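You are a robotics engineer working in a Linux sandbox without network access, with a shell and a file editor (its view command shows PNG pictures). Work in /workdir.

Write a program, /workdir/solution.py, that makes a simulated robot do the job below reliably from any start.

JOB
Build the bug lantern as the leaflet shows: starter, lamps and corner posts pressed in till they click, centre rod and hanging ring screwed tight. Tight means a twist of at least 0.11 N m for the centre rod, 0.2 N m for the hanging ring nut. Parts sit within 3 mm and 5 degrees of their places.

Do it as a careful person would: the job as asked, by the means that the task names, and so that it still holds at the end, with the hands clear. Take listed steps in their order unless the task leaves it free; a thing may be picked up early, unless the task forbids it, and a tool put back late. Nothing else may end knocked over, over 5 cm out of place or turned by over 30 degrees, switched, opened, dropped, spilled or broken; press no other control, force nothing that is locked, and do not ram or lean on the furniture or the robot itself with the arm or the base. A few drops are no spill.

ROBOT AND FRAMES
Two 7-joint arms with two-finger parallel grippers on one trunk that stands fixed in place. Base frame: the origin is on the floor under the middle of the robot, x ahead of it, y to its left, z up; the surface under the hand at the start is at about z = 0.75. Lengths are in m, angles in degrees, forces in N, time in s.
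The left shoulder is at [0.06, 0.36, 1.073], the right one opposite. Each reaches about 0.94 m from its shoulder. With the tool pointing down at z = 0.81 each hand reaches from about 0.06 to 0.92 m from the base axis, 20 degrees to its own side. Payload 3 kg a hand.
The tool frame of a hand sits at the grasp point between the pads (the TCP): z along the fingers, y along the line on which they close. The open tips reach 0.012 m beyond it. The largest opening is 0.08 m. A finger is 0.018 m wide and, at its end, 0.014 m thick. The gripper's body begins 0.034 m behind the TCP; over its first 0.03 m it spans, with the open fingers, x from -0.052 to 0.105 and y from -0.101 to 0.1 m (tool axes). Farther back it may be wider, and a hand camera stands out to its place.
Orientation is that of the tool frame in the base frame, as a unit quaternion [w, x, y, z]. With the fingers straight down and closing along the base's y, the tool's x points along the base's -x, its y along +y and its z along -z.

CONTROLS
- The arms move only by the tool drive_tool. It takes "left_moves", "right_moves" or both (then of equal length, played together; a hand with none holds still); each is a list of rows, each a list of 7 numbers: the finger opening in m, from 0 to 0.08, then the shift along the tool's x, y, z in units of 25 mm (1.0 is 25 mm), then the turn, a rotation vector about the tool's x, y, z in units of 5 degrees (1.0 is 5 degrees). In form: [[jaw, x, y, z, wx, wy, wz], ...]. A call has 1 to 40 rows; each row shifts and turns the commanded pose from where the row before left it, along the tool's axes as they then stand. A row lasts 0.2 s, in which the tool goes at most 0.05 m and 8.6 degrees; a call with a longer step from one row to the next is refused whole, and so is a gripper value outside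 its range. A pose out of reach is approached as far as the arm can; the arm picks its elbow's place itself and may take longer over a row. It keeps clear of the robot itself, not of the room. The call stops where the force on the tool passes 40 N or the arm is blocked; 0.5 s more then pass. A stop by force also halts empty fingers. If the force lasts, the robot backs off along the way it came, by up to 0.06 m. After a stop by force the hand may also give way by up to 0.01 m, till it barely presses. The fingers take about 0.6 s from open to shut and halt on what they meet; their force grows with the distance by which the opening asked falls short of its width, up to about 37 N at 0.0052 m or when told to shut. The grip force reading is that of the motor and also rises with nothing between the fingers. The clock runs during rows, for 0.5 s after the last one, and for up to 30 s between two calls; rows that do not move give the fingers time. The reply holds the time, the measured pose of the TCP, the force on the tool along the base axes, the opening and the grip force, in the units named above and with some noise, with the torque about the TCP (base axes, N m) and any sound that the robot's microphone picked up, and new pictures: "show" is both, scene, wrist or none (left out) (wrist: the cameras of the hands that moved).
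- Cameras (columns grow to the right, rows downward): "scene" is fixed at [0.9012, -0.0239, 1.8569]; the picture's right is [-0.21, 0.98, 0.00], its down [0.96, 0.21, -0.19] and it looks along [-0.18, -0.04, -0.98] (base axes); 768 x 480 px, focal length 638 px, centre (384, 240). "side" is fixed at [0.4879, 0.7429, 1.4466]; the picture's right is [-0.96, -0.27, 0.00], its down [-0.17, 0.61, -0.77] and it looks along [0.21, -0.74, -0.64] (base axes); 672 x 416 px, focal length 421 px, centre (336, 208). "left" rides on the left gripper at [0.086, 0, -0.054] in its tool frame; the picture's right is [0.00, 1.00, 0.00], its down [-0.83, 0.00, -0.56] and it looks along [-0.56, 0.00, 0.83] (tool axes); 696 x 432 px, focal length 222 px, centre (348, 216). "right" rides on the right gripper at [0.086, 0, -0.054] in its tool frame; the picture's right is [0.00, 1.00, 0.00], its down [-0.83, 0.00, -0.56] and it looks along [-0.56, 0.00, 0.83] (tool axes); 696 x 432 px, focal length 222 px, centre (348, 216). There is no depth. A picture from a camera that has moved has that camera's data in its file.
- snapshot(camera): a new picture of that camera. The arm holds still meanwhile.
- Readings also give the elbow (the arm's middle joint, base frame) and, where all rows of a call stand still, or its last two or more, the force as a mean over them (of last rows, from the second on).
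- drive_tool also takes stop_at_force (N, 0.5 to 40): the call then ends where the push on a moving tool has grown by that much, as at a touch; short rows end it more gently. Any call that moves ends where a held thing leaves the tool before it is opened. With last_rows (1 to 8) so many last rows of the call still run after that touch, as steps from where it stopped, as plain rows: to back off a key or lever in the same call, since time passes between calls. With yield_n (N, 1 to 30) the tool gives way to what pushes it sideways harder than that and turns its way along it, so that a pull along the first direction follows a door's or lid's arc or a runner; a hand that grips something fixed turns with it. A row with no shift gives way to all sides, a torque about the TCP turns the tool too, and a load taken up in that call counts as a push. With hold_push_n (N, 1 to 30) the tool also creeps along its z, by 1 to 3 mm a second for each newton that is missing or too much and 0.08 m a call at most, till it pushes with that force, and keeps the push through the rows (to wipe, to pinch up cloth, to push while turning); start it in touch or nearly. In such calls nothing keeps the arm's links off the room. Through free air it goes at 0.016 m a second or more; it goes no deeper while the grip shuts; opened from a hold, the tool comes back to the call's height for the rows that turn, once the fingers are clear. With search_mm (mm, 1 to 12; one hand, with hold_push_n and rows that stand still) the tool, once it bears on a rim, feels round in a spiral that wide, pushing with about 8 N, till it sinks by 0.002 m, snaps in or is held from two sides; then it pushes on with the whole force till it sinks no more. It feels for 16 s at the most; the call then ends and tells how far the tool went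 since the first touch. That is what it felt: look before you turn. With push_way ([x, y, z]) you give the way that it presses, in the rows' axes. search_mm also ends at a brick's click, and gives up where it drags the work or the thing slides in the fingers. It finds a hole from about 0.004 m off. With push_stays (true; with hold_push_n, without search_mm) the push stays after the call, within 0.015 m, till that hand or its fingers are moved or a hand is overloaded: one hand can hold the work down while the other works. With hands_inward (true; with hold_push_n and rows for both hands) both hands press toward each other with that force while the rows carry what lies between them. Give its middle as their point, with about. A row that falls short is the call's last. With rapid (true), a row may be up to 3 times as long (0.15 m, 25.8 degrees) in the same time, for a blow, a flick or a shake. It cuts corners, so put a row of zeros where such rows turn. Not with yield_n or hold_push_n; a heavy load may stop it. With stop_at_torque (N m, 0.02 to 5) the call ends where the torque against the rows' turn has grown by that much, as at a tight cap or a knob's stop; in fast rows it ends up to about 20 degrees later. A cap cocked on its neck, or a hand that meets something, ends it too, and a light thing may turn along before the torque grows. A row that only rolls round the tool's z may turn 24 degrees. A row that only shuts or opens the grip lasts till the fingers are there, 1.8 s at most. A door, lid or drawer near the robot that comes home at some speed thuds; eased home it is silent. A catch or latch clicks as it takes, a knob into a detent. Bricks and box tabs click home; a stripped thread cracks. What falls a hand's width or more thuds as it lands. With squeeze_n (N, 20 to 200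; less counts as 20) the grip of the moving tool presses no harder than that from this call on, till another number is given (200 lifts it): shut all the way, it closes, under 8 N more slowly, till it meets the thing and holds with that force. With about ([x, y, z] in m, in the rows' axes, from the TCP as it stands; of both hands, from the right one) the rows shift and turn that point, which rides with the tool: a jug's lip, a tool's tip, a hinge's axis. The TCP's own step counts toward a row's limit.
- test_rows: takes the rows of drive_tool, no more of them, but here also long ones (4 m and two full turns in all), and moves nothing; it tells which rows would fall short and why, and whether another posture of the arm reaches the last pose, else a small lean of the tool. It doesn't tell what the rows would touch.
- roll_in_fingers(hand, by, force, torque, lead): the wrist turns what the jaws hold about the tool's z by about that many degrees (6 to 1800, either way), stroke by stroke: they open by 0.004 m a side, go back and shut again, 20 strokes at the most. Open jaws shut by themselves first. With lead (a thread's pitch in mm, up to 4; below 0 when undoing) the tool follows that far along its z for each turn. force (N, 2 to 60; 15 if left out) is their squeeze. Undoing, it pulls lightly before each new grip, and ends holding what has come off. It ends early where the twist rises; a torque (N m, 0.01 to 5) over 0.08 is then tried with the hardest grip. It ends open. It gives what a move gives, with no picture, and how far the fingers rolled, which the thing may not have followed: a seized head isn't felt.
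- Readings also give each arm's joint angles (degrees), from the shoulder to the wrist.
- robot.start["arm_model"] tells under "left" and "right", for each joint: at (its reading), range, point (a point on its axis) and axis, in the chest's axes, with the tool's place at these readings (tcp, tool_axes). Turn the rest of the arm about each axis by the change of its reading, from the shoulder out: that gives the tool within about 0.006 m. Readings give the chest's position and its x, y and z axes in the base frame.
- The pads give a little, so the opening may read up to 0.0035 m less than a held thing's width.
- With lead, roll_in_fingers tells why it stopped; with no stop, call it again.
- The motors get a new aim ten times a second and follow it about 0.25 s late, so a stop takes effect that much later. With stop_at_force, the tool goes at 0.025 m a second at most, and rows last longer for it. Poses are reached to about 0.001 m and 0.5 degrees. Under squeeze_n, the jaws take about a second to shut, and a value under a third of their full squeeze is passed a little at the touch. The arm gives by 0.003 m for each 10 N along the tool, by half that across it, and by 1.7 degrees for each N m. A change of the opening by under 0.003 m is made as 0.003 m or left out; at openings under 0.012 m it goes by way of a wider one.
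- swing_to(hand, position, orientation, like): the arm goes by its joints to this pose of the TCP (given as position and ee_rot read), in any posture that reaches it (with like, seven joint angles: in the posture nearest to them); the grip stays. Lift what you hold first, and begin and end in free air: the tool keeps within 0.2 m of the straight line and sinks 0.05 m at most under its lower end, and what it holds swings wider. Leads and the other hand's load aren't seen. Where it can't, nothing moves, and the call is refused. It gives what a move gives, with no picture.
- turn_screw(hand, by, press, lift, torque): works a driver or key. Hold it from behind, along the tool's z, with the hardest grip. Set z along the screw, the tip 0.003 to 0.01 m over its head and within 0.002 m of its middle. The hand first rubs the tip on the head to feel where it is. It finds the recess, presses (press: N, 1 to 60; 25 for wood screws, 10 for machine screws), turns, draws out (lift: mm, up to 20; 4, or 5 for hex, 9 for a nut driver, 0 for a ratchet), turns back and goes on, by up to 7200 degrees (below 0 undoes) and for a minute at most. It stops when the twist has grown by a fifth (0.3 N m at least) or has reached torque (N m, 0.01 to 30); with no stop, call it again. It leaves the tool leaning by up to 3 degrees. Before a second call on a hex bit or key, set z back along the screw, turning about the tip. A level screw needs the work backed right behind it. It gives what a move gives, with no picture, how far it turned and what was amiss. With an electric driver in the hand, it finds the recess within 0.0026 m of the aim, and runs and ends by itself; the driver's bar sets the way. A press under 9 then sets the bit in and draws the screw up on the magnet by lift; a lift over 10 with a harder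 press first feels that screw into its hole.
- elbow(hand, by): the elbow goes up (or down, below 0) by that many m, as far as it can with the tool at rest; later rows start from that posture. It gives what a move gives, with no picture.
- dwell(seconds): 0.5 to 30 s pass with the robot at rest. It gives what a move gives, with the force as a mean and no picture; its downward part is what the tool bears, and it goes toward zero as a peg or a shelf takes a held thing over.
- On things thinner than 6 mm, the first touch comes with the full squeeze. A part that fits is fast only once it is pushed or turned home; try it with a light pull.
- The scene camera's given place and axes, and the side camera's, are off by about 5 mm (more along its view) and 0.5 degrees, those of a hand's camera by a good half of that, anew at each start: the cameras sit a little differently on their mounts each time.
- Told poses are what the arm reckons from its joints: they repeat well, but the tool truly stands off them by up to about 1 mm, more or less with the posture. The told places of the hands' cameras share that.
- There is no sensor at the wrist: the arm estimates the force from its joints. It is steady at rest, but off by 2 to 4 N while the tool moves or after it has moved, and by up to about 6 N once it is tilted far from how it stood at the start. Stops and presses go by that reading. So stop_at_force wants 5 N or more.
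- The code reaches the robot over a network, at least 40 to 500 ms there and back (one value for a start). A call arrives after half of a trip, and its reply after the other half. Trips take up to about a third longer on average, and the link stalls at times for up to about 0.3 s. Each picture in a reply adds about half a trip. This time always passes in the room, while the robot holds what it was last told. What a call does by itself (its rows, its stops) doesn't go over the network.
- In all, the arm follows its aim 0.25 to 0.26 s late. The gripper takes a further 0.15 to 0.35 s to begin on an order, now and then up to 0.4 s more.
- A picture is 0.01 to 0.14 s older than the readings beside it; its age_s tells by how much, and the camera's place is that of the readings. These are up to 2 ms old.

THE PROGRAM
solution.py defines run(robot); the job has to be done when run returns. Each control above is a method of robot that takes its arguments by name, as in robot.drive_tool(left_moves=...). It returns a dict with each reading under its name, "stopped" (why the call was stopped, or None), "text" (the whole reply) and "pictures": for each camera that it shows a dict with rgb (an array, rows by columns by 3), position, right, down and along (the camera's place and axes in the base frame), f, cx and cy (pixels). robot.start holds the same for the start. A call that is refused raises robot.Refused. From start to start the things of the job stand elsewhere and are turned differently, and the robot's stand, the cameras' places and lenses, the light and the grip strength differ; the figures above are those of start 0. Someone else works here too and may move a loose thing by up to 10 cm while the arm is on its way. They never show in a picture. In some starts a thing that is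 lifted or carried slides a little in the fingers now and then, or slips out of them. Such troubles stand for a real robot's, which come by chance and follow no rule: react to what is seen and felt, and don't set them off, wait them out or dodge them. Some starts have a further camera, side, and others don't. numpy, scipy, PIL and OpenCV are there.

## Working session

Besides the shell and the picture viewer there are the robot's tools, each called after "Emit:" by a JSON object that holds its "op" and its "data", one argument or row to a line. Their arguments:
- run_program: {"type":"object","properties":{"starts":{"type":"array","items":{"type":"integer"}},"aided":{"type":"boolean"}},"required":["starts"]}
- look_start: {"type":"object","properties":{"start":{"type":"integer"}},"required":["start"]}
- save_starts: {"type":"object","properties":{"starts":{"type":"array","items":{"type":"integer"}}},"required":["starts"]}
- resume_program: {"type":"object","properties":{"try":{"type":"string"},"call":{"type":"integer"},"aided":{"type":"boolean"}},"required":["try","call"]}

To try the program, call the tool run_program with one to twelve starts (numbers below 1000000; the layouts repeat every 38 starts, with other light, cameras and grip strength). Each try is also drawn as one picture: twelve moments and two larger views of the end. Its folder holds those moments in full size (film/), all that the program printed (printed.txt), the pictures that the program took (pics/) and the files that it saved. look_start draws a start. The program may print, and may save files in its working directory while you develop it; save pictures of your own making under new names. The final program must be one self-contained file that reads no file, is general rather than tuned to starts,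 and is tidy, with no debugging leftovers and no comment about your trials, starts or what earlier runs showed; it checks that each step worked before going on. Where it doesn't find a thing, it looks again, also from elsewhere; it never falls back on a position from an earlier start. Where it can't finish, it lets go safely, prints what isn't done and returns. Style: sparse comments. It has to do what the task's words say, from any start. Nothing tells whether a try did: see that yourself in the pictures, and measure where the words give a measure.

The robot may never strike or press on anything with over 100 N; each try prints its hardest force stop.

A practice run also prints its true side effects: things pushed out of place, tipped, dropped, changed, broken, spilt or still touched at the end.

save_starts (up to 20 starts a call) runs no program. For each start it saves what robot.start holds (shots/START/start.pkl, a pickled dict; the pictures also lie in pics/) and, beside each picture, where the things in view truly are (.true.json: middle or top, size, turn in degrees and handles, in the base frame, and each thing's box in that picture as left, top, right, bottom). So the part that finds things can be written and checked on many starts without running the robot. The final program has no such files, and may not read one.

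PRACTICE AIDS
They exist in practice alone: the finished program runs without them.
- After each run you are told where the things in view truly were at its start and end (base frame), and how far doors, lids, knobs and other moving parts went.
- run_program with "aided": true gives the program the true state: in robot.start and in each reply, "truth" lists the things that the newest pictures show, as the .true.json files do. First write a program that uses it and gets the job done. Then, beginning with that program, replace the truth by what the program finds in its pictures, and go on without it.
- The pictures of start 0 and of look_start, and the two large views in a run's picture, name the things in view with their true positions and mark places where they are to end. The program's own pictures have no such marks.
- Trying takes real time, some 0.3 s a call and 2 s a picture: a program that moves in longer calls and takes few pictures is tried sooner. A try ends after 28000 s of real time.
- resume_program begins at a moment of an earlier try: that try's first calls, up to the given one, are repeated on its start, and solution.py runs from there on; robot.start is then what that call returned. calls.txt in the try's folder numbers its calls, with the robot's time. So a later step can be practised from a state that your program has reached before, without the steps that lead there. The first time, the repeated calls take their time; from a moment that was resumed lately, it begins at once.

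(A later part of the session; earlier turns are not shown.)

```bash
cd /workdir; cat src/d_hand.py; cat src/e_plan.py
```

```text
# ---------------------------------------------------------------- arms and hands

class Setback(Exception):
    """A step did not go as planned."""


class Arm:
    """One arm's kinematics, for many postures at once."""

    def __init__(self, start, name):
        model = start['arm_model'][name]
        chest = frame(1000 * np.array(start['chest position']), *start['chest axes'])
        self.zero = np.array(model['at'], float)
        self.points = apply(chest, 1000 * np.array(model['point']))
        self.axes = unit(np.array(model['axis']) @ chest[:3, :3].T)
        self.tool = chest @ frame(1000 * np.array(model['tcp']), *model['tool_axes'])
        self.low, self.high = (np.array(model['range']) + [9, -9]).T
        self.low[3] = 34

    def forward(self, joints):
        """The tool's pose, and a point and the direction of each joint's axis."""
        R, t, points, axes = np.tile(np.eye(3), (len(joints), 1, 1)), np.zeros((len(joints), 3)), [], []
        for p, a, angle in zip(self.points, self.axes, np.radians(joints - self.zero).T[:, :, None, None]):
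            points.append(R @ p + t)
            axes.append(R @ a)
            K = np.cross(np.eye(3), a)
            R = R @ (np.eye(3) + np.sin(angle) * K + (1 - np.cos(angle)) * K @ K)
            t = points[-1] - R @ p
        T = np.tile(np.eye(4), (len(joints), 1, 1))
        T[:, :3, :3], T[:, :3, 3] = R, t
        return T @ self.tool, np.stack(points, 1), np.stack(axes, 1)

    def guess(self, goals):
        reach = goals[:, :3, 3] - 200 * goals[:, :3, 2] - self.points[0]
        joints = np.tile([0.0, 30, 0, 80, 0, 70, 0], (len(goals), 1))
        joints[:, 0] = np.degrees(np.arctan2(reach[:, 1], reach[:, 0])) * np.sign(self.axes[0, 2])
        T, _, axes = self.forward(joints)
        rest = Rotation.from_matrix(goals[:, :3, :3] @ T[:, :3, :3].transpose(0, 2, 1)).as_quat()
        roll = 2 * np.degrees(np.arctan2((rest[:, :3] * axes[:, 6]).sum(1), rest[:, 3]))
        middle = (self.low[6] + self.high[6]) / 2
        joints[:, 6] = np.clip(middle + wrap(roll - middle), self.low[6], self.high[6])
        return joints

    def solve(self, goals, joints=None):
        """Joint angles for the goals, and by how much the tool then misses each."""
        joints = self.guess(goals) if joints is None else np.tile(joints, (len(goals), 1))
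        for _ in range(30):
            T, points, axes = self.forward(joints)
            swing = Rotation.from_matrix(goals[:, :3, :3] @ T[:, :3, :3].transpose(0, 2, 1)).as_rotvec()
            error = np.hstack([goals[:, :3, 3] - T[:, :3, 3], 300 * swing])
            if abs(error).max() < 0.05:
                break
            J = np.concatenate([np.cross(axes, T[:, None, :3, 3] - points), 300 * axes], 2)
            for _ in range(2):
                step = np.degrees(J @ np.linalg.solve(J.transpose(0, 2, 1) @ J + 100 * np.eye(6), error[..., None]))[..., 0]
                J = J * ~((joints <= self.low) & (step < 0) | (joints >= self.high) & (step > 0))[..., None]
            step /= np.maximum(1, abs(step).max(1, keepdims=True) / 15)
            joints = np.clip(joints + step, self.low, self.high)
        return joints, np.linalg.norm(error, axis=1)

    def knuckles(self, joints):
        """Middles of balls of radius LINK that cover the wrist and the forearm."""
        T, points, axes = self.forward(joints)
        wrist, back = points[:, 5], unit(points[:, 3] - points[:, 5])
        balls = [wrist + d * back + s * axes[:, 5] for d in (0, 90, 180, 280) for s in (-40, 40)]
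        return np.stack(balls + [(wrist + T[:, :3, 3] - 207 * T[:, :3, 2]) / 2], 1)


class Hand:
    def __init__(self, robot, name):
        self.robot, self.name, self.side = robot, name, 1 if name == 'left' else -1
        self.arm, self.camera, self.jaw = Arm(robot.start, name), Camera(), 80.0
        self.part = self.grip = self.source = None
        self.read(robot.start)

    def read(self, reply):
        w, x, y, z = reply[self.name + '_ee_rot']
        self.pose = frame(1000 * np.array(reply[self.name + '_position']), *Rotation.from_quat([x, y, z, w]).as_matrix().T)
        self.joints = np.array(reply[self.name + '_joint angles'])
        self.gap = 1000 * reply[self.name + '_finger_gap']
        self.force = np.array(reply[self.name + '_wrist_force'])
        self.torque = np.array(reply[self.name + '_torque'])
        self.stopped, self.heard = reply['stopped'] or '', str(reply.get('heard') or '')

    def rows(self, poses, stride=45.0):
        rows, here = [], self.pose
        for goal in poses:
            d = untwist(inv(here) @ goal)
            count = int(max(np.linalg.norm(d[:3]) / stride, np.linalg.norm(d[3:]) / 8.2)) + 1
            rows += [np.r_[d[:3] @ turn(d[3:], k / count)[:3, :3], d[3:]] / count for k in range(count)]
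            here = goal
        return rows

    def scaled(self, rows):
        return {self.name + '_moves': [[min(float(self.jaw), 80) / 1000, *map(float, row[:3] / 25), *map(float, row[3:] / 5)] for row in rows]}

    def drive(self, rows, still=0, **options):
        """Plays the rows. Returns whether a stop that was asked for ended them."""
        rows = list(rows) + [np.zeros(6)] * still
        for first in range(0, len(rows), 40):
            self.read(self.robot.drive_tool(**self.scaled(rows[first:first + 40]), **options))
            if 'left the tool' in self.stopped or (self.stopped and not options):
                raise Setback(f'the {self.name} hand {self.stopped}')
            if self.stopped:
                return True
        return False

    def move(self, *poses, stride=45.0, still=0, **options):
        return self.drive(self.rows(poses, stride), still, **options)

    def swing(self, goal):
        x, y, z, w = Rotation.from_matrix(goal[:3, :3]).as_quat().tolist()
        like = self.arm.solve(goal[None])[0][0].tolist()
        self.read(self.robot.swing_to(hand=self.name, position=(goal[:3, 3] / 1000).tolist(), orientation=[w, x, y, z], like=like))
        self.drive([], 2)

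    def falls_short(self, poses):
        rows = self.rows(poses)
        return len(rows) <= 40 and 'short by' in self.robot.test_rows(**self.scaled(rows))['text']

    def open(self, width):
        self.jaw = width
        self.drive([], 1)

    def look(self):
        view = View(self.robot.snapshot(camera=self.name)['pictures'][self.name], self.camera, self.gap)
        self.pose = view.tool
        return view

    def bodies(self):
        return [(BODY, self.pose)] + finger_bodies(self.pose, self.gap)


# ---------------------------------------------------------------- planning

FIRST_TURN, STROKE = 60.0, 180.0


@dataclass(eq=False)
class Thing:
    """Its place is in the frame of its holder (a hand or another thing) if it has one; None while it is lost."""
    kind: Kind
    place: np.ndarray = None
    holder: object = None
    done: bool = False

    @property
    def pose(self):
        return self.place if self.holder is None else self.holder.pose @ self.place

    @property
    def known(self):
        return self.place is not None and (not isinstance(self.holder, Thing) or self.holder.known)

    def put(self, pose, holder=None):
        self.holder, self.place = holder, pose if holder is None else inv(holder.pose) @ pose


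@dataclass(eq=False)
class Grip:
    """tool is the tool's pose in the part's frame; skew is how far the closing jaws will turn the part."""
    tool: np.ndarray
    spot: Spot
    cost: float
    skew: float = 0.0

    @property
    def opening(self):
        skew = np.radians(abs(self.skew))
        return min(80.0, self.spot.width / np.cos(skew) + 18 * np.tan(skew) + 12)

    @property
    def stands(self):
        """Whether the hand could stand the part up with this grip."""
        return self.tool[2, 2] < -0.55 and not self.skew and min(headroom(above(self.tool, TABLE), self.release)) > 8

    @property
    def release(self):
        return self.spot.width + 6


@dataclass(eq=False)
class Placing:
    """seat is the part's pose in the base's frame; the hand lets go when the part is `early` mm above it."""
    seat: np.ndarray
    early: float
    cost: float


@functools.cache
def hand_volume(gap):
    """The boxes of the fingers and those of the rest of the hand."""
    fingers = np.array(FINGER_BOXES) + [0, 0, gap / 2, gap / 2, 0, 0]
    return np.vstack([fingers, fingers[:, [0, 1, 3, 2, 4, 5]] * [1, 1, -1, -1, 1, 1]]), np.array(HAND_BOXES) + [-2, 2] * 3


def room(points, tool, gap, most=12.0):
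    """How far the hand at this pose stays from the points, up to `most`."""
    local = tool[:3, :3].T.astype(np.float32) @ points.T - (tool[:3, 3] @ tool[:3, :3]).astype(np.float32)[:, None]
    local = local[:, (local[2] < 11 + most) & (abs(local[0]) < 116 + most) & (abs(local[1]) < 106 + most)]
    fingers, body = hand_volume(round(gap))
    for boxes, p in ((fingers, local[:, abs(local[0]) < 10 + most]), (body, local[:, local[2] < most - 32])):
        x, y, z = (np.maximum(boxes[:, 2 * k, None] - p[k], p[k] - boxes[:, 2 * k + 1, None]) for k in range(3))
        most = np.maximum(np.maximum(x, y), z).min(initial=most)
    return float(most)


def headroom(tool, gap):
    """The heights of the fingers and of the rest of the hand above the table."""
    return [(boxes.reshape(-1, 3, 2) * tool[2, :3, None]).min(2).sum(1).min() + tool[2, 3] - TABLE for boxes in hand_volume(round(gap))]


def skin_of(bodies):
    return np.vstack([apply(T, shape.skin) for shape, T in bodies] or [np.zeros(3)]).astype(np.float32)


def pointing(target, way, lean):
    """A pose at the target whose camera and wrist lie toward the horizontal direction `way`."""
    return shift(target) @ turn(Z, np.degrees(np.arctan2(way[1], way[0]))) @ turn(Y, lean) @ turn(X, 180)


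def all_grips(kind, pose=UP):
    level = np.cross(Z, pose[:3, 2]) @ pose[:3, :3]
    levelled = turn(Z, np.degrees(np.arctan2(level[1], level[0])) if np.linalg.norm(level) > 0.3 else 0)
    leans = [turn(Y, lean) @ turn(X, 180) for lean in range(-180, 180, 15)]
    return [Grip(shift(spot.x, 0, spot.z) @ (levelled if spot.spins is ROUND else UP) @ spin @ lean, spot, spot.cost)
            for spot in kind.spots for spin in spot.spins for lean in leans]


class Planner:
    def __init__(self, hands, things):
        self.hands, self.things, self.failed = hands, things, []
        self.base, self.rack, self.tray, self.leaflet, *self.parts = things

    def other(self, hand):
        return self.hands[hand is self.hands[0]]

    def bodies(self, *without):
        return [(t.kind.shape, t.pose) for t in self.things if t.known and t not in without and t.holder not in without]

    def has_failed(self, hand, pose):
        return any(h is hand and sum(apart(T, pose)) < 10 for h, T in self.failed)

    def strain(self, hand, tools, gaps, points, stroke=0.0):
        """How awkward each pose is for the hand, coming down from above; infinite where it cannot be done."""
        leans = angle_between(tools[:, :3, 2], -Z)
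        costs, upright = np.full(len(tools), np.inf), np.flatnonzero(leans < 64)
        if not len(upright):
            return costs
        keys = np.c_[tools[upright].reshape(-1, 16), gaps[upright]].round(2) + 0.0
        _, first, back = np.unique(keys, axis=0, return_index=True, return_inverse=True)
        poses, gaps = tools[upright[first]], gaps[upright[first]]
        joints, miss = hand.arm.solve(poses)
        end, balls = joints[:, 6] - hand.side * stroke, hand.arm.knuckles(joints)
        links = np.minimum(cKDTree(points).query(balls, distance_upper_bound=LINK + 30)[0], balls[..., 2] - TABLE).min(1) - LINK
        margin = np.minimum(joints - hand.arm.low, hand.arm.high - joints)
        found = np.maximum(0, [15, 15, 15, 22, 15, 15, 15] - margin).sum(1) / 7 + abs(joints[:, 6] - hand.joints[6]) / 500
        found += np.maximum(0, -hand.side * poses[:, 1, 3] - 120) / 20
        found[(miss > 1) | (links < 0) | (end < hand.arm.low[6]) | (end > hand.arm.high[6])] = np.inf
        near = points[np.linalg.norm(points[:, :2] - poses[:, :2, 3].mean(0), axis=1) < 330]
        for i in np.flatnonzero(found < np.inf):
            fingers, body = headroom(poses[i], gaps[i])
            free = 0.0 if fingers < 1 or self.has_failed(hand, poses[i]) else min(body, 12.0)
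            for height in (0, 14, 40):
                free = room(near, above(poses[i], height), gaps[i], free) if free > 0.5 else free
            found[i] += 6 / (free + 0.5) + 12 / (links[i] + 4) if free > 0.5 else np.inf
        costs[upright] = found[back.ravel()] + leans[upright] / 30 + np.maximum(0, leans[upright] - 50) / 5
        return costs

    @staticmethod
    def floor(part, pose):
        return apply(pose, part.kind.shape.skin)[:, 2].min() - TABLE

    def reaches(self, part):
        """The grips on a resting part that come from above with level jaws and keep off its support."""
        pose, floor, grips = part.pose, self.floor(part, part.pose), []
        for grip in all_grips(part.kind, pose):
            tool = pose @ grip.tool
            if tool[2, 2] < -0.45 and abs(tool[2, 1]) < 0.14:
                finger = headroom(tool, grip.opening)[0]
                lift = max(0, floor + 2.2 - finger)
                grips += [Grip(inv(pose) @ above(tool, lift + extra), grip.spot, grip.cost + extra / 3)
                          for extra in (0, 4)[:1 + (finger < floor + 8)] if lift + extra < 14]
        return grips

    def askew(self, part):
        """Grips that are turned against the part, for one that lies too far off for a square grip."""
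        pose, grips = part.pose, []
        for grip in RNG.choice(self.reaches(part), 2000):
            skew, lean, back, along = RNG.uniform([-60, -7, 0, -6], [60, 7, 8, 6])
            tool = pose @ shift(0, 0, along) @ grip.tool @ turn(Y, lean)
            tool = spun(tool, tool[:3, 3], Z, skew)
            tool = shift(-back * unit(tool[:2, 2]), 0) @ tool
            grips.append(Grip(inv(pose) @ tool, grip.spot, grip.cost + back / 4 + (skew / 22) ** 2, skew))
        return grips

    def ranked(self, hand, grips, part, stroke=0.0):
        """Those of the grips that the hand can take on the part, easiest first."""
        costs = self.strain(hand, part.pose @ np.reshape([g.tool for g in grips], (-1, 4, 4)),
                            np.array([g.opening for g in grips]), skin_of(self.bodies()), stroke)
        return sorted((replace(g, cost=g.cost + c) for g, c in zip(grips, costs) if c < np.inf), key=lambda g: g.cost)

    def picks(self, hand, part):
        return self.ranked(hand, self.reaches(part), part)

    def placings(self, hand, part, grips, seats=None):
        """For each grip, the easiest way to set the part into a free seat, or None."""
        kind, base = part.kind, self.base.pose
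        taken = [t.place[:3, 3] for t in self.things if t.holder is self.base]
        seats = seats or [seat @ S for seat in kind.seats for S in kind.turns
                          if all(np.linalg.norm(seat[:3, 3] - p) > 12 for p in taken)]
        ways = list(itertools.product(seats, (0, 4, 7) if kind.name == 'wire grid' else (0,)))
        gaps, points = np.repeat([g.release for g in grips], len(ways)), skin_of(self.bodies(part))
        ends = [[above(base @ seat, early) @ turn(Z, -angle) for seat, early in ways] @ np.array([g.tool for g in grips])[:, None]
                for angle in (0, FIRST_TURN)[:1 + (kind.fastening == 'screw')]]
        costs = np.max([self.strain(hand, tools.reshape(-1, 4, 4), gaps, points) for tools in ends], 0).reshape(len(grips), -1)
        far_first = [-0.01, 0.04 * hand.side * (kind.name == 'lamp'), 0]
        costs += [3 + early / 7 + base[:3, :3] @ seat[:3, 3] @ far_first for seat, early in ways]
        return [Placing(*ways[row.argmin()], row.min()) if row.min() < np.inf else None for row in costs]

    def prospects(self, hand, part, grips):
        """The grips, costed by what follows: a seat, standing the part up or just turning it round."""
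        leans = [angle_between((part.pose @ g.tool)[:3, 2], -Z) for g in grips]
        return [replace(g, cost=g.cost + (p.cost if p else 25 if g.stands else 50 + lean / 5))
                for g, p, lean in zip(grips, self.placings(hand, part, grips) if grips else [], leans) if p or part.holder is None]

    def choose_pick(self, parts):
        """The part, hand and grip that lead to a seat most easily."""
        ways = [(part, hand, g) for part in parts for hand in self.hands for g in self.prospects(hand, part, self.picks(hand, part))]
        ways = ways or [(part, hand, g) for part in parts if part.holder is None
                        for hand in self.hands for g in self.ranked(hand, self.askew(part), part)]
        if not ways:
            raise Setback(f'there is no way to take the {parts[0].kind.name}')
        return min(ways, key=lambda way: way[2].cost)

    def grounded(self, thing, pose, within=5.0):
        """The pose set down flat on the table or in the tray beneath it, if it is nearly so."""
        shape = thing.kind.shape
        middle = apply(pose, shape.middle)
        for rest in thing.kind.rests:
            up = pose[:3, :3] @ rest[2, :3]
            if up[2] > 0.99:
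                pose = spun(pose, middle, unit(np.cross(up, Z)), angle_between(up, Z))
        in_tray = thing in self.parts and any((abs(apply(inv(t.pose), middle)[:2]) < [124, 164]).all()
                                              for t in (self.rack, self.tray) if t.known)
        drop = apply(pose, shape.skin)[:, 2].min() - TABLE - 4 * in_tray
        return above(pose, -drop * (drop < within))

    def free_places(self, hand, rest, points):
        """Poses like the given one, in every yaw, in which the held part would lie clear of everything."""
        part, shape, tree = hand.part, hand.part.kind.shape, cKDTree(points[points[:, 2] > TABLE + 6, :2])
        (x, right, _), left = self.tray.pose[:3, 3], self.rack.pose[1, 3]
        sites = np.array(list(itertools.product(x + np.arange(-100, 200, 12), np.arange(right - 144, left + 145, 12), [TABLE])))
        far = np.maximum(np.linalg.norm((sites - hand.arm.points[0])[:, :2], axis=1) - 700, 0)
        for yaw in range(0, 360, 20):
            lying = turn(Z, yaw) @ shift(-apply(rest, shape.middle)) @ rest
            free = tree.query(sites[:, None, :2] + apply(lying, shape.skin[::len(shape.skin) // 40])[:, :2])[0].min(1)
            merit = np.where((free > 9) & (far < 150), np.minimum(free, 45) - far / 5, -np.inf)
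            for _ in range(3):
                if merit.max() > -np.inf:
                    site = sites[merit.argmax()]
                    merit[np.linalg.norm(sites - site, axis=1) < 45] = -np.inf
                    T = self.grounded(part, shift(site) @ lying, 100)
                    yield above(T, max(0, self.floor(part, T) + 2 - headroom(T @ hand.grip.tool, hand.grip.release)[0]))

    def laying(self, hand):
        """The pose in which to set the held part down so that it is easiest to go on from there."""
        part, points = hand.part, skin_of(self.bodies(hand.part))
        held, best = part.place, (np.inf, None)
        for rest in [hand.source] + [UP] * bool(replace(hand.grip, skew=0).stands):
            poses, onward = list(self.free_places(hand, rest, points)), None
            costs = self.strain(hand, np.reshape(poses, (-1, 4, 4)) @ hand.grip.tool, np.full(len(poses), hand.grip.release), points)
            for i in np.flatnonzero(costs < np.inf):
                part.put(self.grounded(part, poses[i], 100))
                onward = onward or self.prospects(hand, part, self.reaches(part))
                cost = costs[i] / 2 + min([g.cost for g in self.ranked(hand, onward, part)], default=100) + RNG.random()
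                best = min(best, (cost, poses[i]), key=lambda way: way[0])
        part.place, part.holder = held, hand
        return best[1]

    def wrench(self, part):
        """The hand and grip for turning a started part from above."""
        spot = part.kind.spots[0]
        grips = [Grip(shift(0, 0, spot.z) @ spin @ turn(X, 180), spot, 0.0) for spin in spot.spins]
        ways = [(hand, g) for hand in self.hands for g in self.ranked(hand, grips, part, STROKE)]
        if not ways:
            raise Setback(f'there is no way to turn the {part.kind.name}')
        return min(ways, key=lambda way: way[1].cost + apart(way[0].pose, part.pose)[0] / 200)

    def arm_room(self, hand, poses, joints, stance=None):
        """How far the hand and its arm stay from the other one, as that stands or at the given pose and joint angles."""
        other = self.other(hand)
        pose, angles = stance or (other.pose, other.joints)
        load = [(other.part.kind.shape, other.part.pose)] if other.part else []
        points = skin_of([(BODY, pose)] + finger_bodies(pose, other.gap) + load)[::4]
        mine, theirs = hand.arm.knuckles(joints).reshape(-1, 3), other.arm.knuckles(angles[None])[0]
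        hand_to_arm = min(room(theirs.astype(np.float32), T, 80, 100 + LINK) for T in poses) - LINK
        arm_to_arm = np.linalg.norm(mine[:, None] - theirs, axis=2).min() - 2 * LINK
        if hand.part:
            carried = skin_of([(hand.part.kind.shape, T @ hand.part.place) for T in poses])[::5]
            hand_to_arm = min(hand_to_arm, room(carried, pose, 80, 100))
        return min(hand_to_arm, arm_to_arm, cKDTree(points).query(mine)[0].min() - LINK,
                   *[room(points, T, 80, 100) for T in poses])

    def route(self, hand, goal, berth=35.0):
        """Poses that lead up, across and down to the goal, clear of everything; None if there are none."""
        points = skin_of(self.bodies(*[h.part for h in self.hands if h.part]))
        tree, load = cKDTree(points), apply(hand.part.place, hand.part.kind.shape.skin[::3]) if hand.part else np.zeros((1, 3))
        for level in max(hand.pose[2, 3], goal[2, 3]) + np.arange(0, 260, 25):
            a, b = (above(T, level - T[2, 3]) for T in (hand.pose, goal))
            first, last = hand.arm.solve(a[None], hand.joints), hand.arm.solve(b[None])
            steps = np.linspace(0, 1, 60)[:, None]
            joints = first[0] + steps * (last[0] - first[0])
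            poses = hand.arm.forward(joints)[0]
            ends = [untwist(inv(P) @ T) * (miss < 8) for P, T, miss in ((poses[0], a, first[1]), (poses[-1], b, last[1]))]
            poses = np.array([P @ twist(ends[0] + s * (ends[1] - ends[0])) for P, s in zip(poses, steps)])
            length = np.r_[0, np.cumsum([max(np.divide(apart(*pair), (44, 8))) for pair in zip(poses, poses[1:])])]
            keep = np.searchsorted(length, np.linspace(0, length[-1], int(1.25 * length[-1]) + 2) - 1e-9)
            poses, joints = poses[keep], joints[keep]
            if (tree.query(np.vstack([apply(T, load) for T in poses]), distance_upper_bound=30)[0].min() > 22
                    and tree.query(hand.arm.knuckles(joints), distance_upper_bound=LINK + 30)[0].min() > LINK + 15
                    and all(room(points, T, 80, 20) >= 20 for T in poses)):
                joints = np.vstack([joints, hand.arm.solve(goal[None], joints[-1])[0]])
                return [*poses, goal] if self.arm_room(hand, [*poses[1:], goal], joints[1:]) > berth else None
        return None
```

```bash
cd /workdir; cat src/f_job.py
```

```text
# ---------------------------------------------------------------- the job

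STEPS = {'centre rod': 1, 'starter': 1, 'lamp': 2, 'wire grid': 2, 'corner post': 4, 'guard panel': 4, 'roof': 1,
         'hanging ring': 1}
AREA = (560, 1000, -600, 640)
LOOKOUTS = ((650, 280), (800, 330), (730, 90))
MISSES = [(0, 0), (0, 0), (1.5, 0), (-1.5, 0), (0, 1.5), (0, -1.5)]


class Job(Planner):
    def __init__(self, robot):
        names = ['base', 'rack', 'tray', 'leaflet'] + [name for name, count in STEPS.items() for _ in range(count)]
        super().__init__([Hand(robot, 'left'), Hand(robot, 'right')], [Thing(KINDS[name]) for name in names])
        self.robot, self.wholes, self.shaken, self.middle = robot, {}, False, 0.0
        for name, slots in {**RACK_SLOTS, 'centre rod': [ROD_SLOT]}.items():
            for part, slot in zip(self.all(name), slots):
                part.holder, part.place = self.rack if name in RACK_SLOTS else self.tray, slot

    def all(self, name):
        return [part for part in self.parts if part.kind.name == name]

    # ------------------------------------------------------------ seeing

    def whole(self, thing):
        """The thing's kind, with whatever stands in it as part of its shape."""
        contents = tuple(part for part in self.parts if part.holder is thing)
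        if contents and self.wholes.get(thing, (None,))[0] != contents:
            shape = joined([(thing.kind.shape, UP)] + [(part.kind.shape, part.place) for part in contents])
            self.wholes[thing] = contents, replace(thing.kind, shape=shape)
        return self.wholes[thing][1] if contents else thing.kind

    def look(self, hand):
        view = hand.look()
        view.blockers += self.other(hand).bodies()
        log_view(self, hand, view)  # dev
        return view

    def refit(self, thing, views, side, yaw):
        """Corrects the pose of a resting thing from the pictures. Returns how well it shows there."""
        kind, others = self.whole(thing), self.bodies(thing)
        pose, credit = settle(kind, thing.pose, views, others, (side, 0.3, 0.1, yaw))
        log_fit(self, thing, pose, credit)  # dev
        if credit > CREDIT:
            thing.put(pose, thing.holder)
        return credit

    def seek(self, thing, views, region=AREA):
        kind, others = self.whole(thing), self.bodies(thing)
        rivals = [self.rack] if thing is self.tray else self.all(kind.name)
        pose, credit = search(kind, views, region, others, [t.pose for t in rivals if t is not thing and t.known])
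        if pose is not None and thing is self.base:
            pose, credit = max((settle(kind, pose @ S, views, others, (1, 0.5, 0.1, 0.5)) for S in HALVES), key=lambda f: f[1])
        pose, credit = log_seek(self, thing, pose, credit)  # dev
        if credit > CREDIT:
            thing.put(self.grounded(thing, pose))
            self.refit(thing, views, 1.5, 100 / kind.shape.radius)
        return credit > CREDIT

    def look_from(self, hand, x, y, height=240):
        shoulder = hand.arm.points[0][:2]
        reach = np.array([x, y]) - shoulder
        hand.jaw = hand.jaw if hand.part else 80
        self.travel(hand, pointing([*(shoulder + reach * min(1, 725 / np.linalg.norm(reach))), TABLE + height], -X, 0))
        return self.look(hand)

    def look_round(self, offset=0.0):
        views = []
        for hand in self.hands:
            views += [self.look_from(hand, x + offset, self.middle + hand.side * (y + offset)) for x, y in LOOKOUTS]
            self.park(hand)
        return views

    def survey(self):
        first = [View(self.robot.start['pictures'][hand.name], hand.camera, hand.gap) for hand in self.hands]
        for view in first:
            calibrate([view])
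        if self.seek(self.base, first):
            self.middle = self.base.pose[1, 3]
        views = self.look_round() + first
        if not self.seek(self.base, views):
            self.find(self.base)
        for hand in self.hands:
            calibrate([view for view in views if view.source is hand.camera], self.base.pose)
        self.refit(self.base, views, 2, 1)
        log_mounts(self)  # dev
        for thing in (self.rack, self.tray):
            if not self.seek(thing, views):
                self.find(thing)
        self.middle = (self.rack.pose[1, 3] + self.tray.pose[1, 3]) / 2
        self.seek(self.leaflet, views, (self.base.pose[0, 3] + 150, 1150, -300, 400))
        for name in ('roof', 'lamp', 'starter', 'hanging ring'):
            for part in self.all(name):
                self.seek(part, views)

    def find(self, thing, near=None):
        """Looks for a thing round its last place, and then all over the table."""
        thing.place, thing.holder = None, None
        if near is not None:
            x, y = near[:2, 3]
            hand = self.hands[int(y < self.middle)]
            views = [self.look_from(hand, x + dx, y + dy) for dx, dy in ((-40, -70), (30, 70))]
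            if self.seek(thing, views, (x - 140, x + 140, y - 140, y + 140)):
                return
        for offset in (-30, 30):
            if self.seek(thing, self.look_round(offset)):
                return
        raise Setback(f'the {thing.kind.name} is nowhere to be seen')

    def confirm(self, thing, views):
        """Makes sure that a thing is still where it was seen, and finds it if it is not."""
        if thing.holder:
            seen = self.refit(thing.holder, views, 3, 1) > CREDIT
        else:
            seen = any(self.refit(thing, views, side, 60 * side / thing.kind.shape.radius) > CREDIT for side in (3, 8))
        if not seen:
            self.find(thing.holder or thing, (thing.holder or thing).pose)
            raise Setback(f'the {thing.kind.name} had moved')

    def sight(self, hand, views, loose=False):
        """Measures how the part lies in the fingers."""
        part = hand.part
        shape, others = part.kind.shape, self.bodies(part)
        fits = [fit(shape, part.pose, views, others, sigma, hand.pose)[:2]
                for sigma in ([1.2, 0.4, 1.2, 0.6, 1.2, 0.6], [4, 0.7, 6, 1, 7, 1]) + ([4, 2, 4, 8, 6, 10],) * loose]
        log_sight(self, hand, fits)  # dev
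        pose, quality = max(((T, quality - 0.05 * k) for k, (T, quality) in enumerate(fits)), key=lambda f: f[1])
        if quality > 0.2:
            part.put(pose, hand)
        hand.grip = replace(hand.grip, tool=inv(part.place))

    # ------------------------------------------------------------ moving

    def travel(self, hand, goal, berth=35.0):
        path = self.route(hand, goal, berth)
        if path is None:
            self.park(self.other(hand))
            path = self.route(hand, goal, berth)
        if path is None:
            raise Setback(f'the {hand.name} hand has no free way')
        hand.move(*path, still=2)
        if apart(hand.pose, goal)[0] > 6:
            hand.swing(goal)

    def park(self, hand):
        path = self.route(hand, pointing([540, self.middle + hand.side * 420, TABLE + 290], -X, 0), 0.0)
        if path:
            hand.move(*path)

    def watcher(self, worker, goals):
        """Brings the other hand's camera to where it sees the lantern from the side. Returns that hand, or None."""
        hand = self.other(worker)
        ways = [apply(turn(Z, -hand.side * angle), -X) for angle in (60, 85, 35, 110)]
        stands = [pointing(self.base.pose[:3, 3] + r * way + 200 * Z, way, 30) for r in (230, 290) for way in ways]
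        work = worker.arm.solve(np.array(goals), worker.joints)[0]
        for stand in sorted(stands, key=lambda T: apart(T, hand.pose)[0] > 25):
            joints, miss = hand.arm.solve(stand[None])
            if miss[0] < 1 and self.arm_room(worker, goals, work, (stand, joints[0])) > 35:
                if apart(stand, hand.pose)[0] < 25:
                    return hand
                path = self.route(hand, stand)
                if path:
                    hand.jaw = 80
                    hand.move(*path, still=2)
                    return hand
        self.park(hand)
        return None

    # ------------------------------------------------------------ taking

    def close_on(self, hand, part, grip):
        goal = part.pose @ grip.tool
        hand.open(0)
        if not max(1.2, grip.spot.width - 4) < hand.gap < grip.spot.width + 4 + abs(grip.skew) / 2:
            note('bad gap', hand.gap)  # dev
            hand.open(grip.opening + 6)
            hand.move(hand.pose @ shift(0, 0, -50))
            raise Setback(f'the jaws missed the {part.kind.name}')
        error = twist(untwist(inv(hand.pose) @ goal) * [1, 0, 1, 0, 1, 0])
        part.place, part.holder = error @ inv(spun(goal, goal[:3, 3], Z, -grip.skew)) @ part.pose, hand
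        hand.part, hand.grip = part, replace(grip, tool=inv(part.place))

    def take(self, hand, part, grip):
        log_pick(self, hand, part, grip)  # dev
        self.failed.append((hand, part.pose @ grip.tool))
        over = above(part.pose @ grip.tool, 55)
        hand.jaw = 80 if room(skin_of(self.bodies()), over, 80) > 8 else grip.opening
        self.travel(hand, over)
        self.failed.pop()
        self.confirm(part, [self.look(hand)])
        goal = part.pose @ grip.tool
        if not self.ranked(hand, [grip], part):
            raise Setback(f'the {part.kind.name} lies otherwise than it seemed to')
        if hand.falls_short([above(goal, 45), goal]):
            self.failed.append((hand, goal))
            raise Setback(f'the {part.kind.name} is out of reach')
        hand.open(grip.opening)
        hand.move(above(goal, 45))
        if self.lower(hand, goal, 0, 2.5, 8) > 2.5:
            self.failed.append((hand, goal))
            hand.move(above(hand.pose, 50))
            raise Setback(f'the fingers met something over the {part.kind.name}')
        hand.source = part.pose
        self.close_on(hand, part, grip)

    def let_go(self, hand, holder=None):
        hand.part.put(hand.part.pose, holder)
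        hand.part = None
        hand.open(hand.grip.release)

    def lay_down(self, hand):
        """Moves the held part to a resting place from which it is easier to take."""
        part = hand.part
        hand.move(above(hand.pose, 30), still=2)
        self.sight(hand, [self.look(hand)], loose=bool(hand.grip.skew))
        pose = self.laying(hand)
        if pose is None:
            raise Setback(f'there is no place to lay the {part.kind.name}')
        goal = pose @ hand.grip.tool
        note('LAY', part.kind.name, brief(pose))  # dev
        self.travel(hand, above(goal, 25))
        self.lower(hand, goal, 0, 3)
        self.let_go(hand)
        part.put(self.grounded(part, pose, 100))
        hand.open(hand.grip.opening)
        hand.move(above(hand.pose, 60), still=2)

    # ------------------------------------------------------------ fitting

    def lower(self, hand, goal, beyond, slack, force=6):
        """Comes down to the goal or until something bears. Returns how far above the goal it ended."""
        for _ in range(4):
            before = hand.pose[2, 3]
            stopped = hand.move(above(goal, -beyond), stop_at_force=force)
            if not stopped or hand.pose[2, 3] - goal[2, 3] < slack or before - hand.pose[2, 3] < 1:
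                break
        return hand.pose[2, 3] - goal[2, 3]

    def measure(self, hand, watcher):
        """Measures the lantern and the held part against each other."""
        views = [self.look(h) for h in (hand, watcher) if h]
        if hand.part.kind.name == 'roof' and watcher:
            self.sight(hand, views[:1])
            self.confirm(self.base, views[1:])
            pose, quality, _ = fit(ROOF, hand.part.pose, views[1:], self.bodies(hand.part), [1.5, 1.5, 1, 0.1, 0.1, 0.2])
            note('  roof by watcher', untwist(inv(hand.part.pose) @ pose), round(quality, 2), versus(hand.part.kind, pose))  # dev
            return hand.part.put(pose if quality > 0.3 else hand.part.pose, hand)
        if hand.part.kind.name != 'roof':
            self.confirm(self.base, views[:1])
        for view in views[1:]:
            seen, credit = settle(self.whole(self.base), self.base.pose, [view], self.bodies(self.base), (1.5, 0.5, 0.1, 0.5))
            note('  watcher', untwist(inv(self.base.pose) @ seen), round(credit, 2))  # dev
            if credit > CREDIT:
                view.tool = self.base.pose @ inv(seen) @ view.tool
        self.sight(hand, views)

    def line_up(self, hand, watcher, placing):
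        """Brings the held part just over its seat. Returns the tool's pose for letting go."""
        part = hand.part
        for _ in range(3):
            self.measure(hand, watcher)
            goal = above(self.base.pose @ placing.seat, placing.early) @ inv(part.place)
            if not self.placings(hand, part, [hand.grip], [placing.seat])[0]:
                raise Setback(f'the {part.kind.name} has shifted in the fingers')
            sideways, angle = np.linalg.norm((goal - hand.pose)[:2, 3]), apart(goal, hand.pose)[1]
            note('  line up', (goal - hand.pose)[:3, 3], round(angle, 1))  # dev
            hand.move(above(goal, part.kind.depth + 8 - placing.early), still=2)
            if sideways < 2.5 and angle < 2:
                break
        return goal

    def press(self, hand, most=33):
        """Pushes straight down until it clicks."""
        start, idle, pushed = hand.pose[2, 3], hand.force[2], 0.0
        while 'snap' not in hand.heard and hand.force[2] - idle < most and pushed < 45:
            hand.move(above(hand.pose, -3), stride=1.6)
            pushed += 3
        clicked = 'snap' in hand.heard
        hand.move(above(hand.pose, pushed - (start - hand.pose[2, 3])))
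        return clicked

    def insert(self, hand, placing):
        part, kind = hand.part, hand.part.kind
        goal = self.base.pose @ placing.seat @ inv(part.place)
        log_placing(self, hand, placing)  # dev
        self.travel(hand, above(goal, kind.depth + 20))
        centre = apply(self.base.pose, placing.seat[:3, 3])
        watcher = self.watcher(hand, [goal, spun(goal, centre, Z, -FIRST_TURN * (kind.fastening == 'screw'))])
        slack = 5 if kind.fastening == 'press' else 2.7
        for miss in MISSES:
            goal = shift(*miss, 0) @ self.line_up(hand, watcher, placing)
            short = self.lower(hand, goal, 0 if placing.early else 3, slack)
            note('  lowered', round(short, 1))  # dev
            if short < slack:
                break
            hand.move(above(goal, max(short, kind.depth) + 8), still=2)
        else:
            raise Setback(f'the {kind.name} does not go in')
        seat = placing.seat
        if kind.fastening == 'press' and not self.press(hand):
            note('NO CLICK')  # dev
        if kind.fastening == 'screw':
            centre, seat = apply(self.base.pose, seat[:3, 3]), seat @ turn(Z, -FIRST_TURN)
            hand.move(*[spun(above(hand.pose, -1), centre, Z, -a) for a in np.linspace(0, FIRST_TURN, 13)])
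        self.let_go(hand, self.base)
        part.place, part.done = seat, kind.fastening != 'screw'
        hand.move(above(hand.pose, 45), still=2)
        log_result(self, hand, watcher, part)  # dev

    def tighten(self, part):
        seat, (hand, grip) = part.place, self.wrench(part)
        self.take(hand, part, grip)
        try:
            screw_trial(self, hand, part, grip)  # dev
        finally:
            self.let_go(hand, self.base)
            part.place = seat
            hand.move(above(hand.pose, 45), still=2)
        part.place, part.done = above(seat, -6 if part.kind.name == 'centre rod' else -4), True
        log_result(self, hand, self.other(hand), part)  # dev

    def draw_in_base(self):
        """Slides the base to the near end of the gap between the trays, where both hands reach all of it."""
        middle = (self.rack.pose[:3, 3] + self.tray.pose[:3, 3]) / 2
        pose = self.base.pose
        goal = shift(middle[0] - 55, middle[1], pose[2, 3]) @ turn(Z, 90 * round(yaw_of(pose) / 90))
        if np.linalg.norm((goal - pose)[:2, 3]) < 20:
            return
        hand, grip = min(((hand, g) for hand in self.hands for g in self.picks(hand, self.base)), key=lambda way: way[1].cost)
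        self.take(hand, self.base, grip)
        end = goal @ inv(self.base.place)
        try:
            hand.move(shift((hand.pose - end)[0, 3], 0, 0) @ end, end, stride=12)
        finally:
            self.let_go(hand)
            self.base.put(self.grounded(self.base, self.base.pose))
            hand.move(above(hand.pose, 60), still=2)
        self.confirm(self.base, [self.look(hand)])

    def advance(self, name):
        """Takes the next step toward fitting the parts of this name."""
        parts = [part for part in self.all(name) if not part.done]
        for hand in self.hands:
            if hand.part:
                placing = None if hand.grip.skew else self.placings(hand, hand.part, [hand.grip])[0]
                return self.insert(hand, placing) if placing else self.lay_down(hand)
        if parts[0].holder is self.base:
            return self.tighten(parts[0])
        if not any(part.known for part in parts):
            self.find(parts[0])
        part, hand, grip = self.choose_pick([part for part in parts if part.known])
        self.take(hand, part, grip)

    def take_stock(self):
        """After a setback: gives up what has left the fingers and lifts the hands."""
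        for hand in self.hands:
            hand.drive([], 2)
            part = hand.part
            if part and hand.gap < 1.2:
                pose, hand.part = part.pose, None
                part.put(pose)
                hand.open(30)
                self.find(part, pose)

    def persist(self, step, done, tries=8):
        for _ in range(tries):
            try:
                if self.shaken:
                    self.take_stock()
                    self.shaken = False
                step()
                if done():
                    return
            except (Setback, self.robot.Refused) as setback:
                note(f'SETBACK: {setback}')  # dev
                self.shaken = True
        raise Setback('too many setbacks')

    def build(self):
        self.persist(self.survey, lambda: True, 2)
        self.persist(self.draw_in_base, lambda: True, 4)
        for name, count in STEPS.items():
            for left in reversed(range(count)):
                self.persist(lambda: self.advance(name), lambda: sum(not part.done for part in self.all(name)) <= left, 12)
        for hand in self.hands:
            self.park(hand)


def run(robot):
    Job(robot).build()
```

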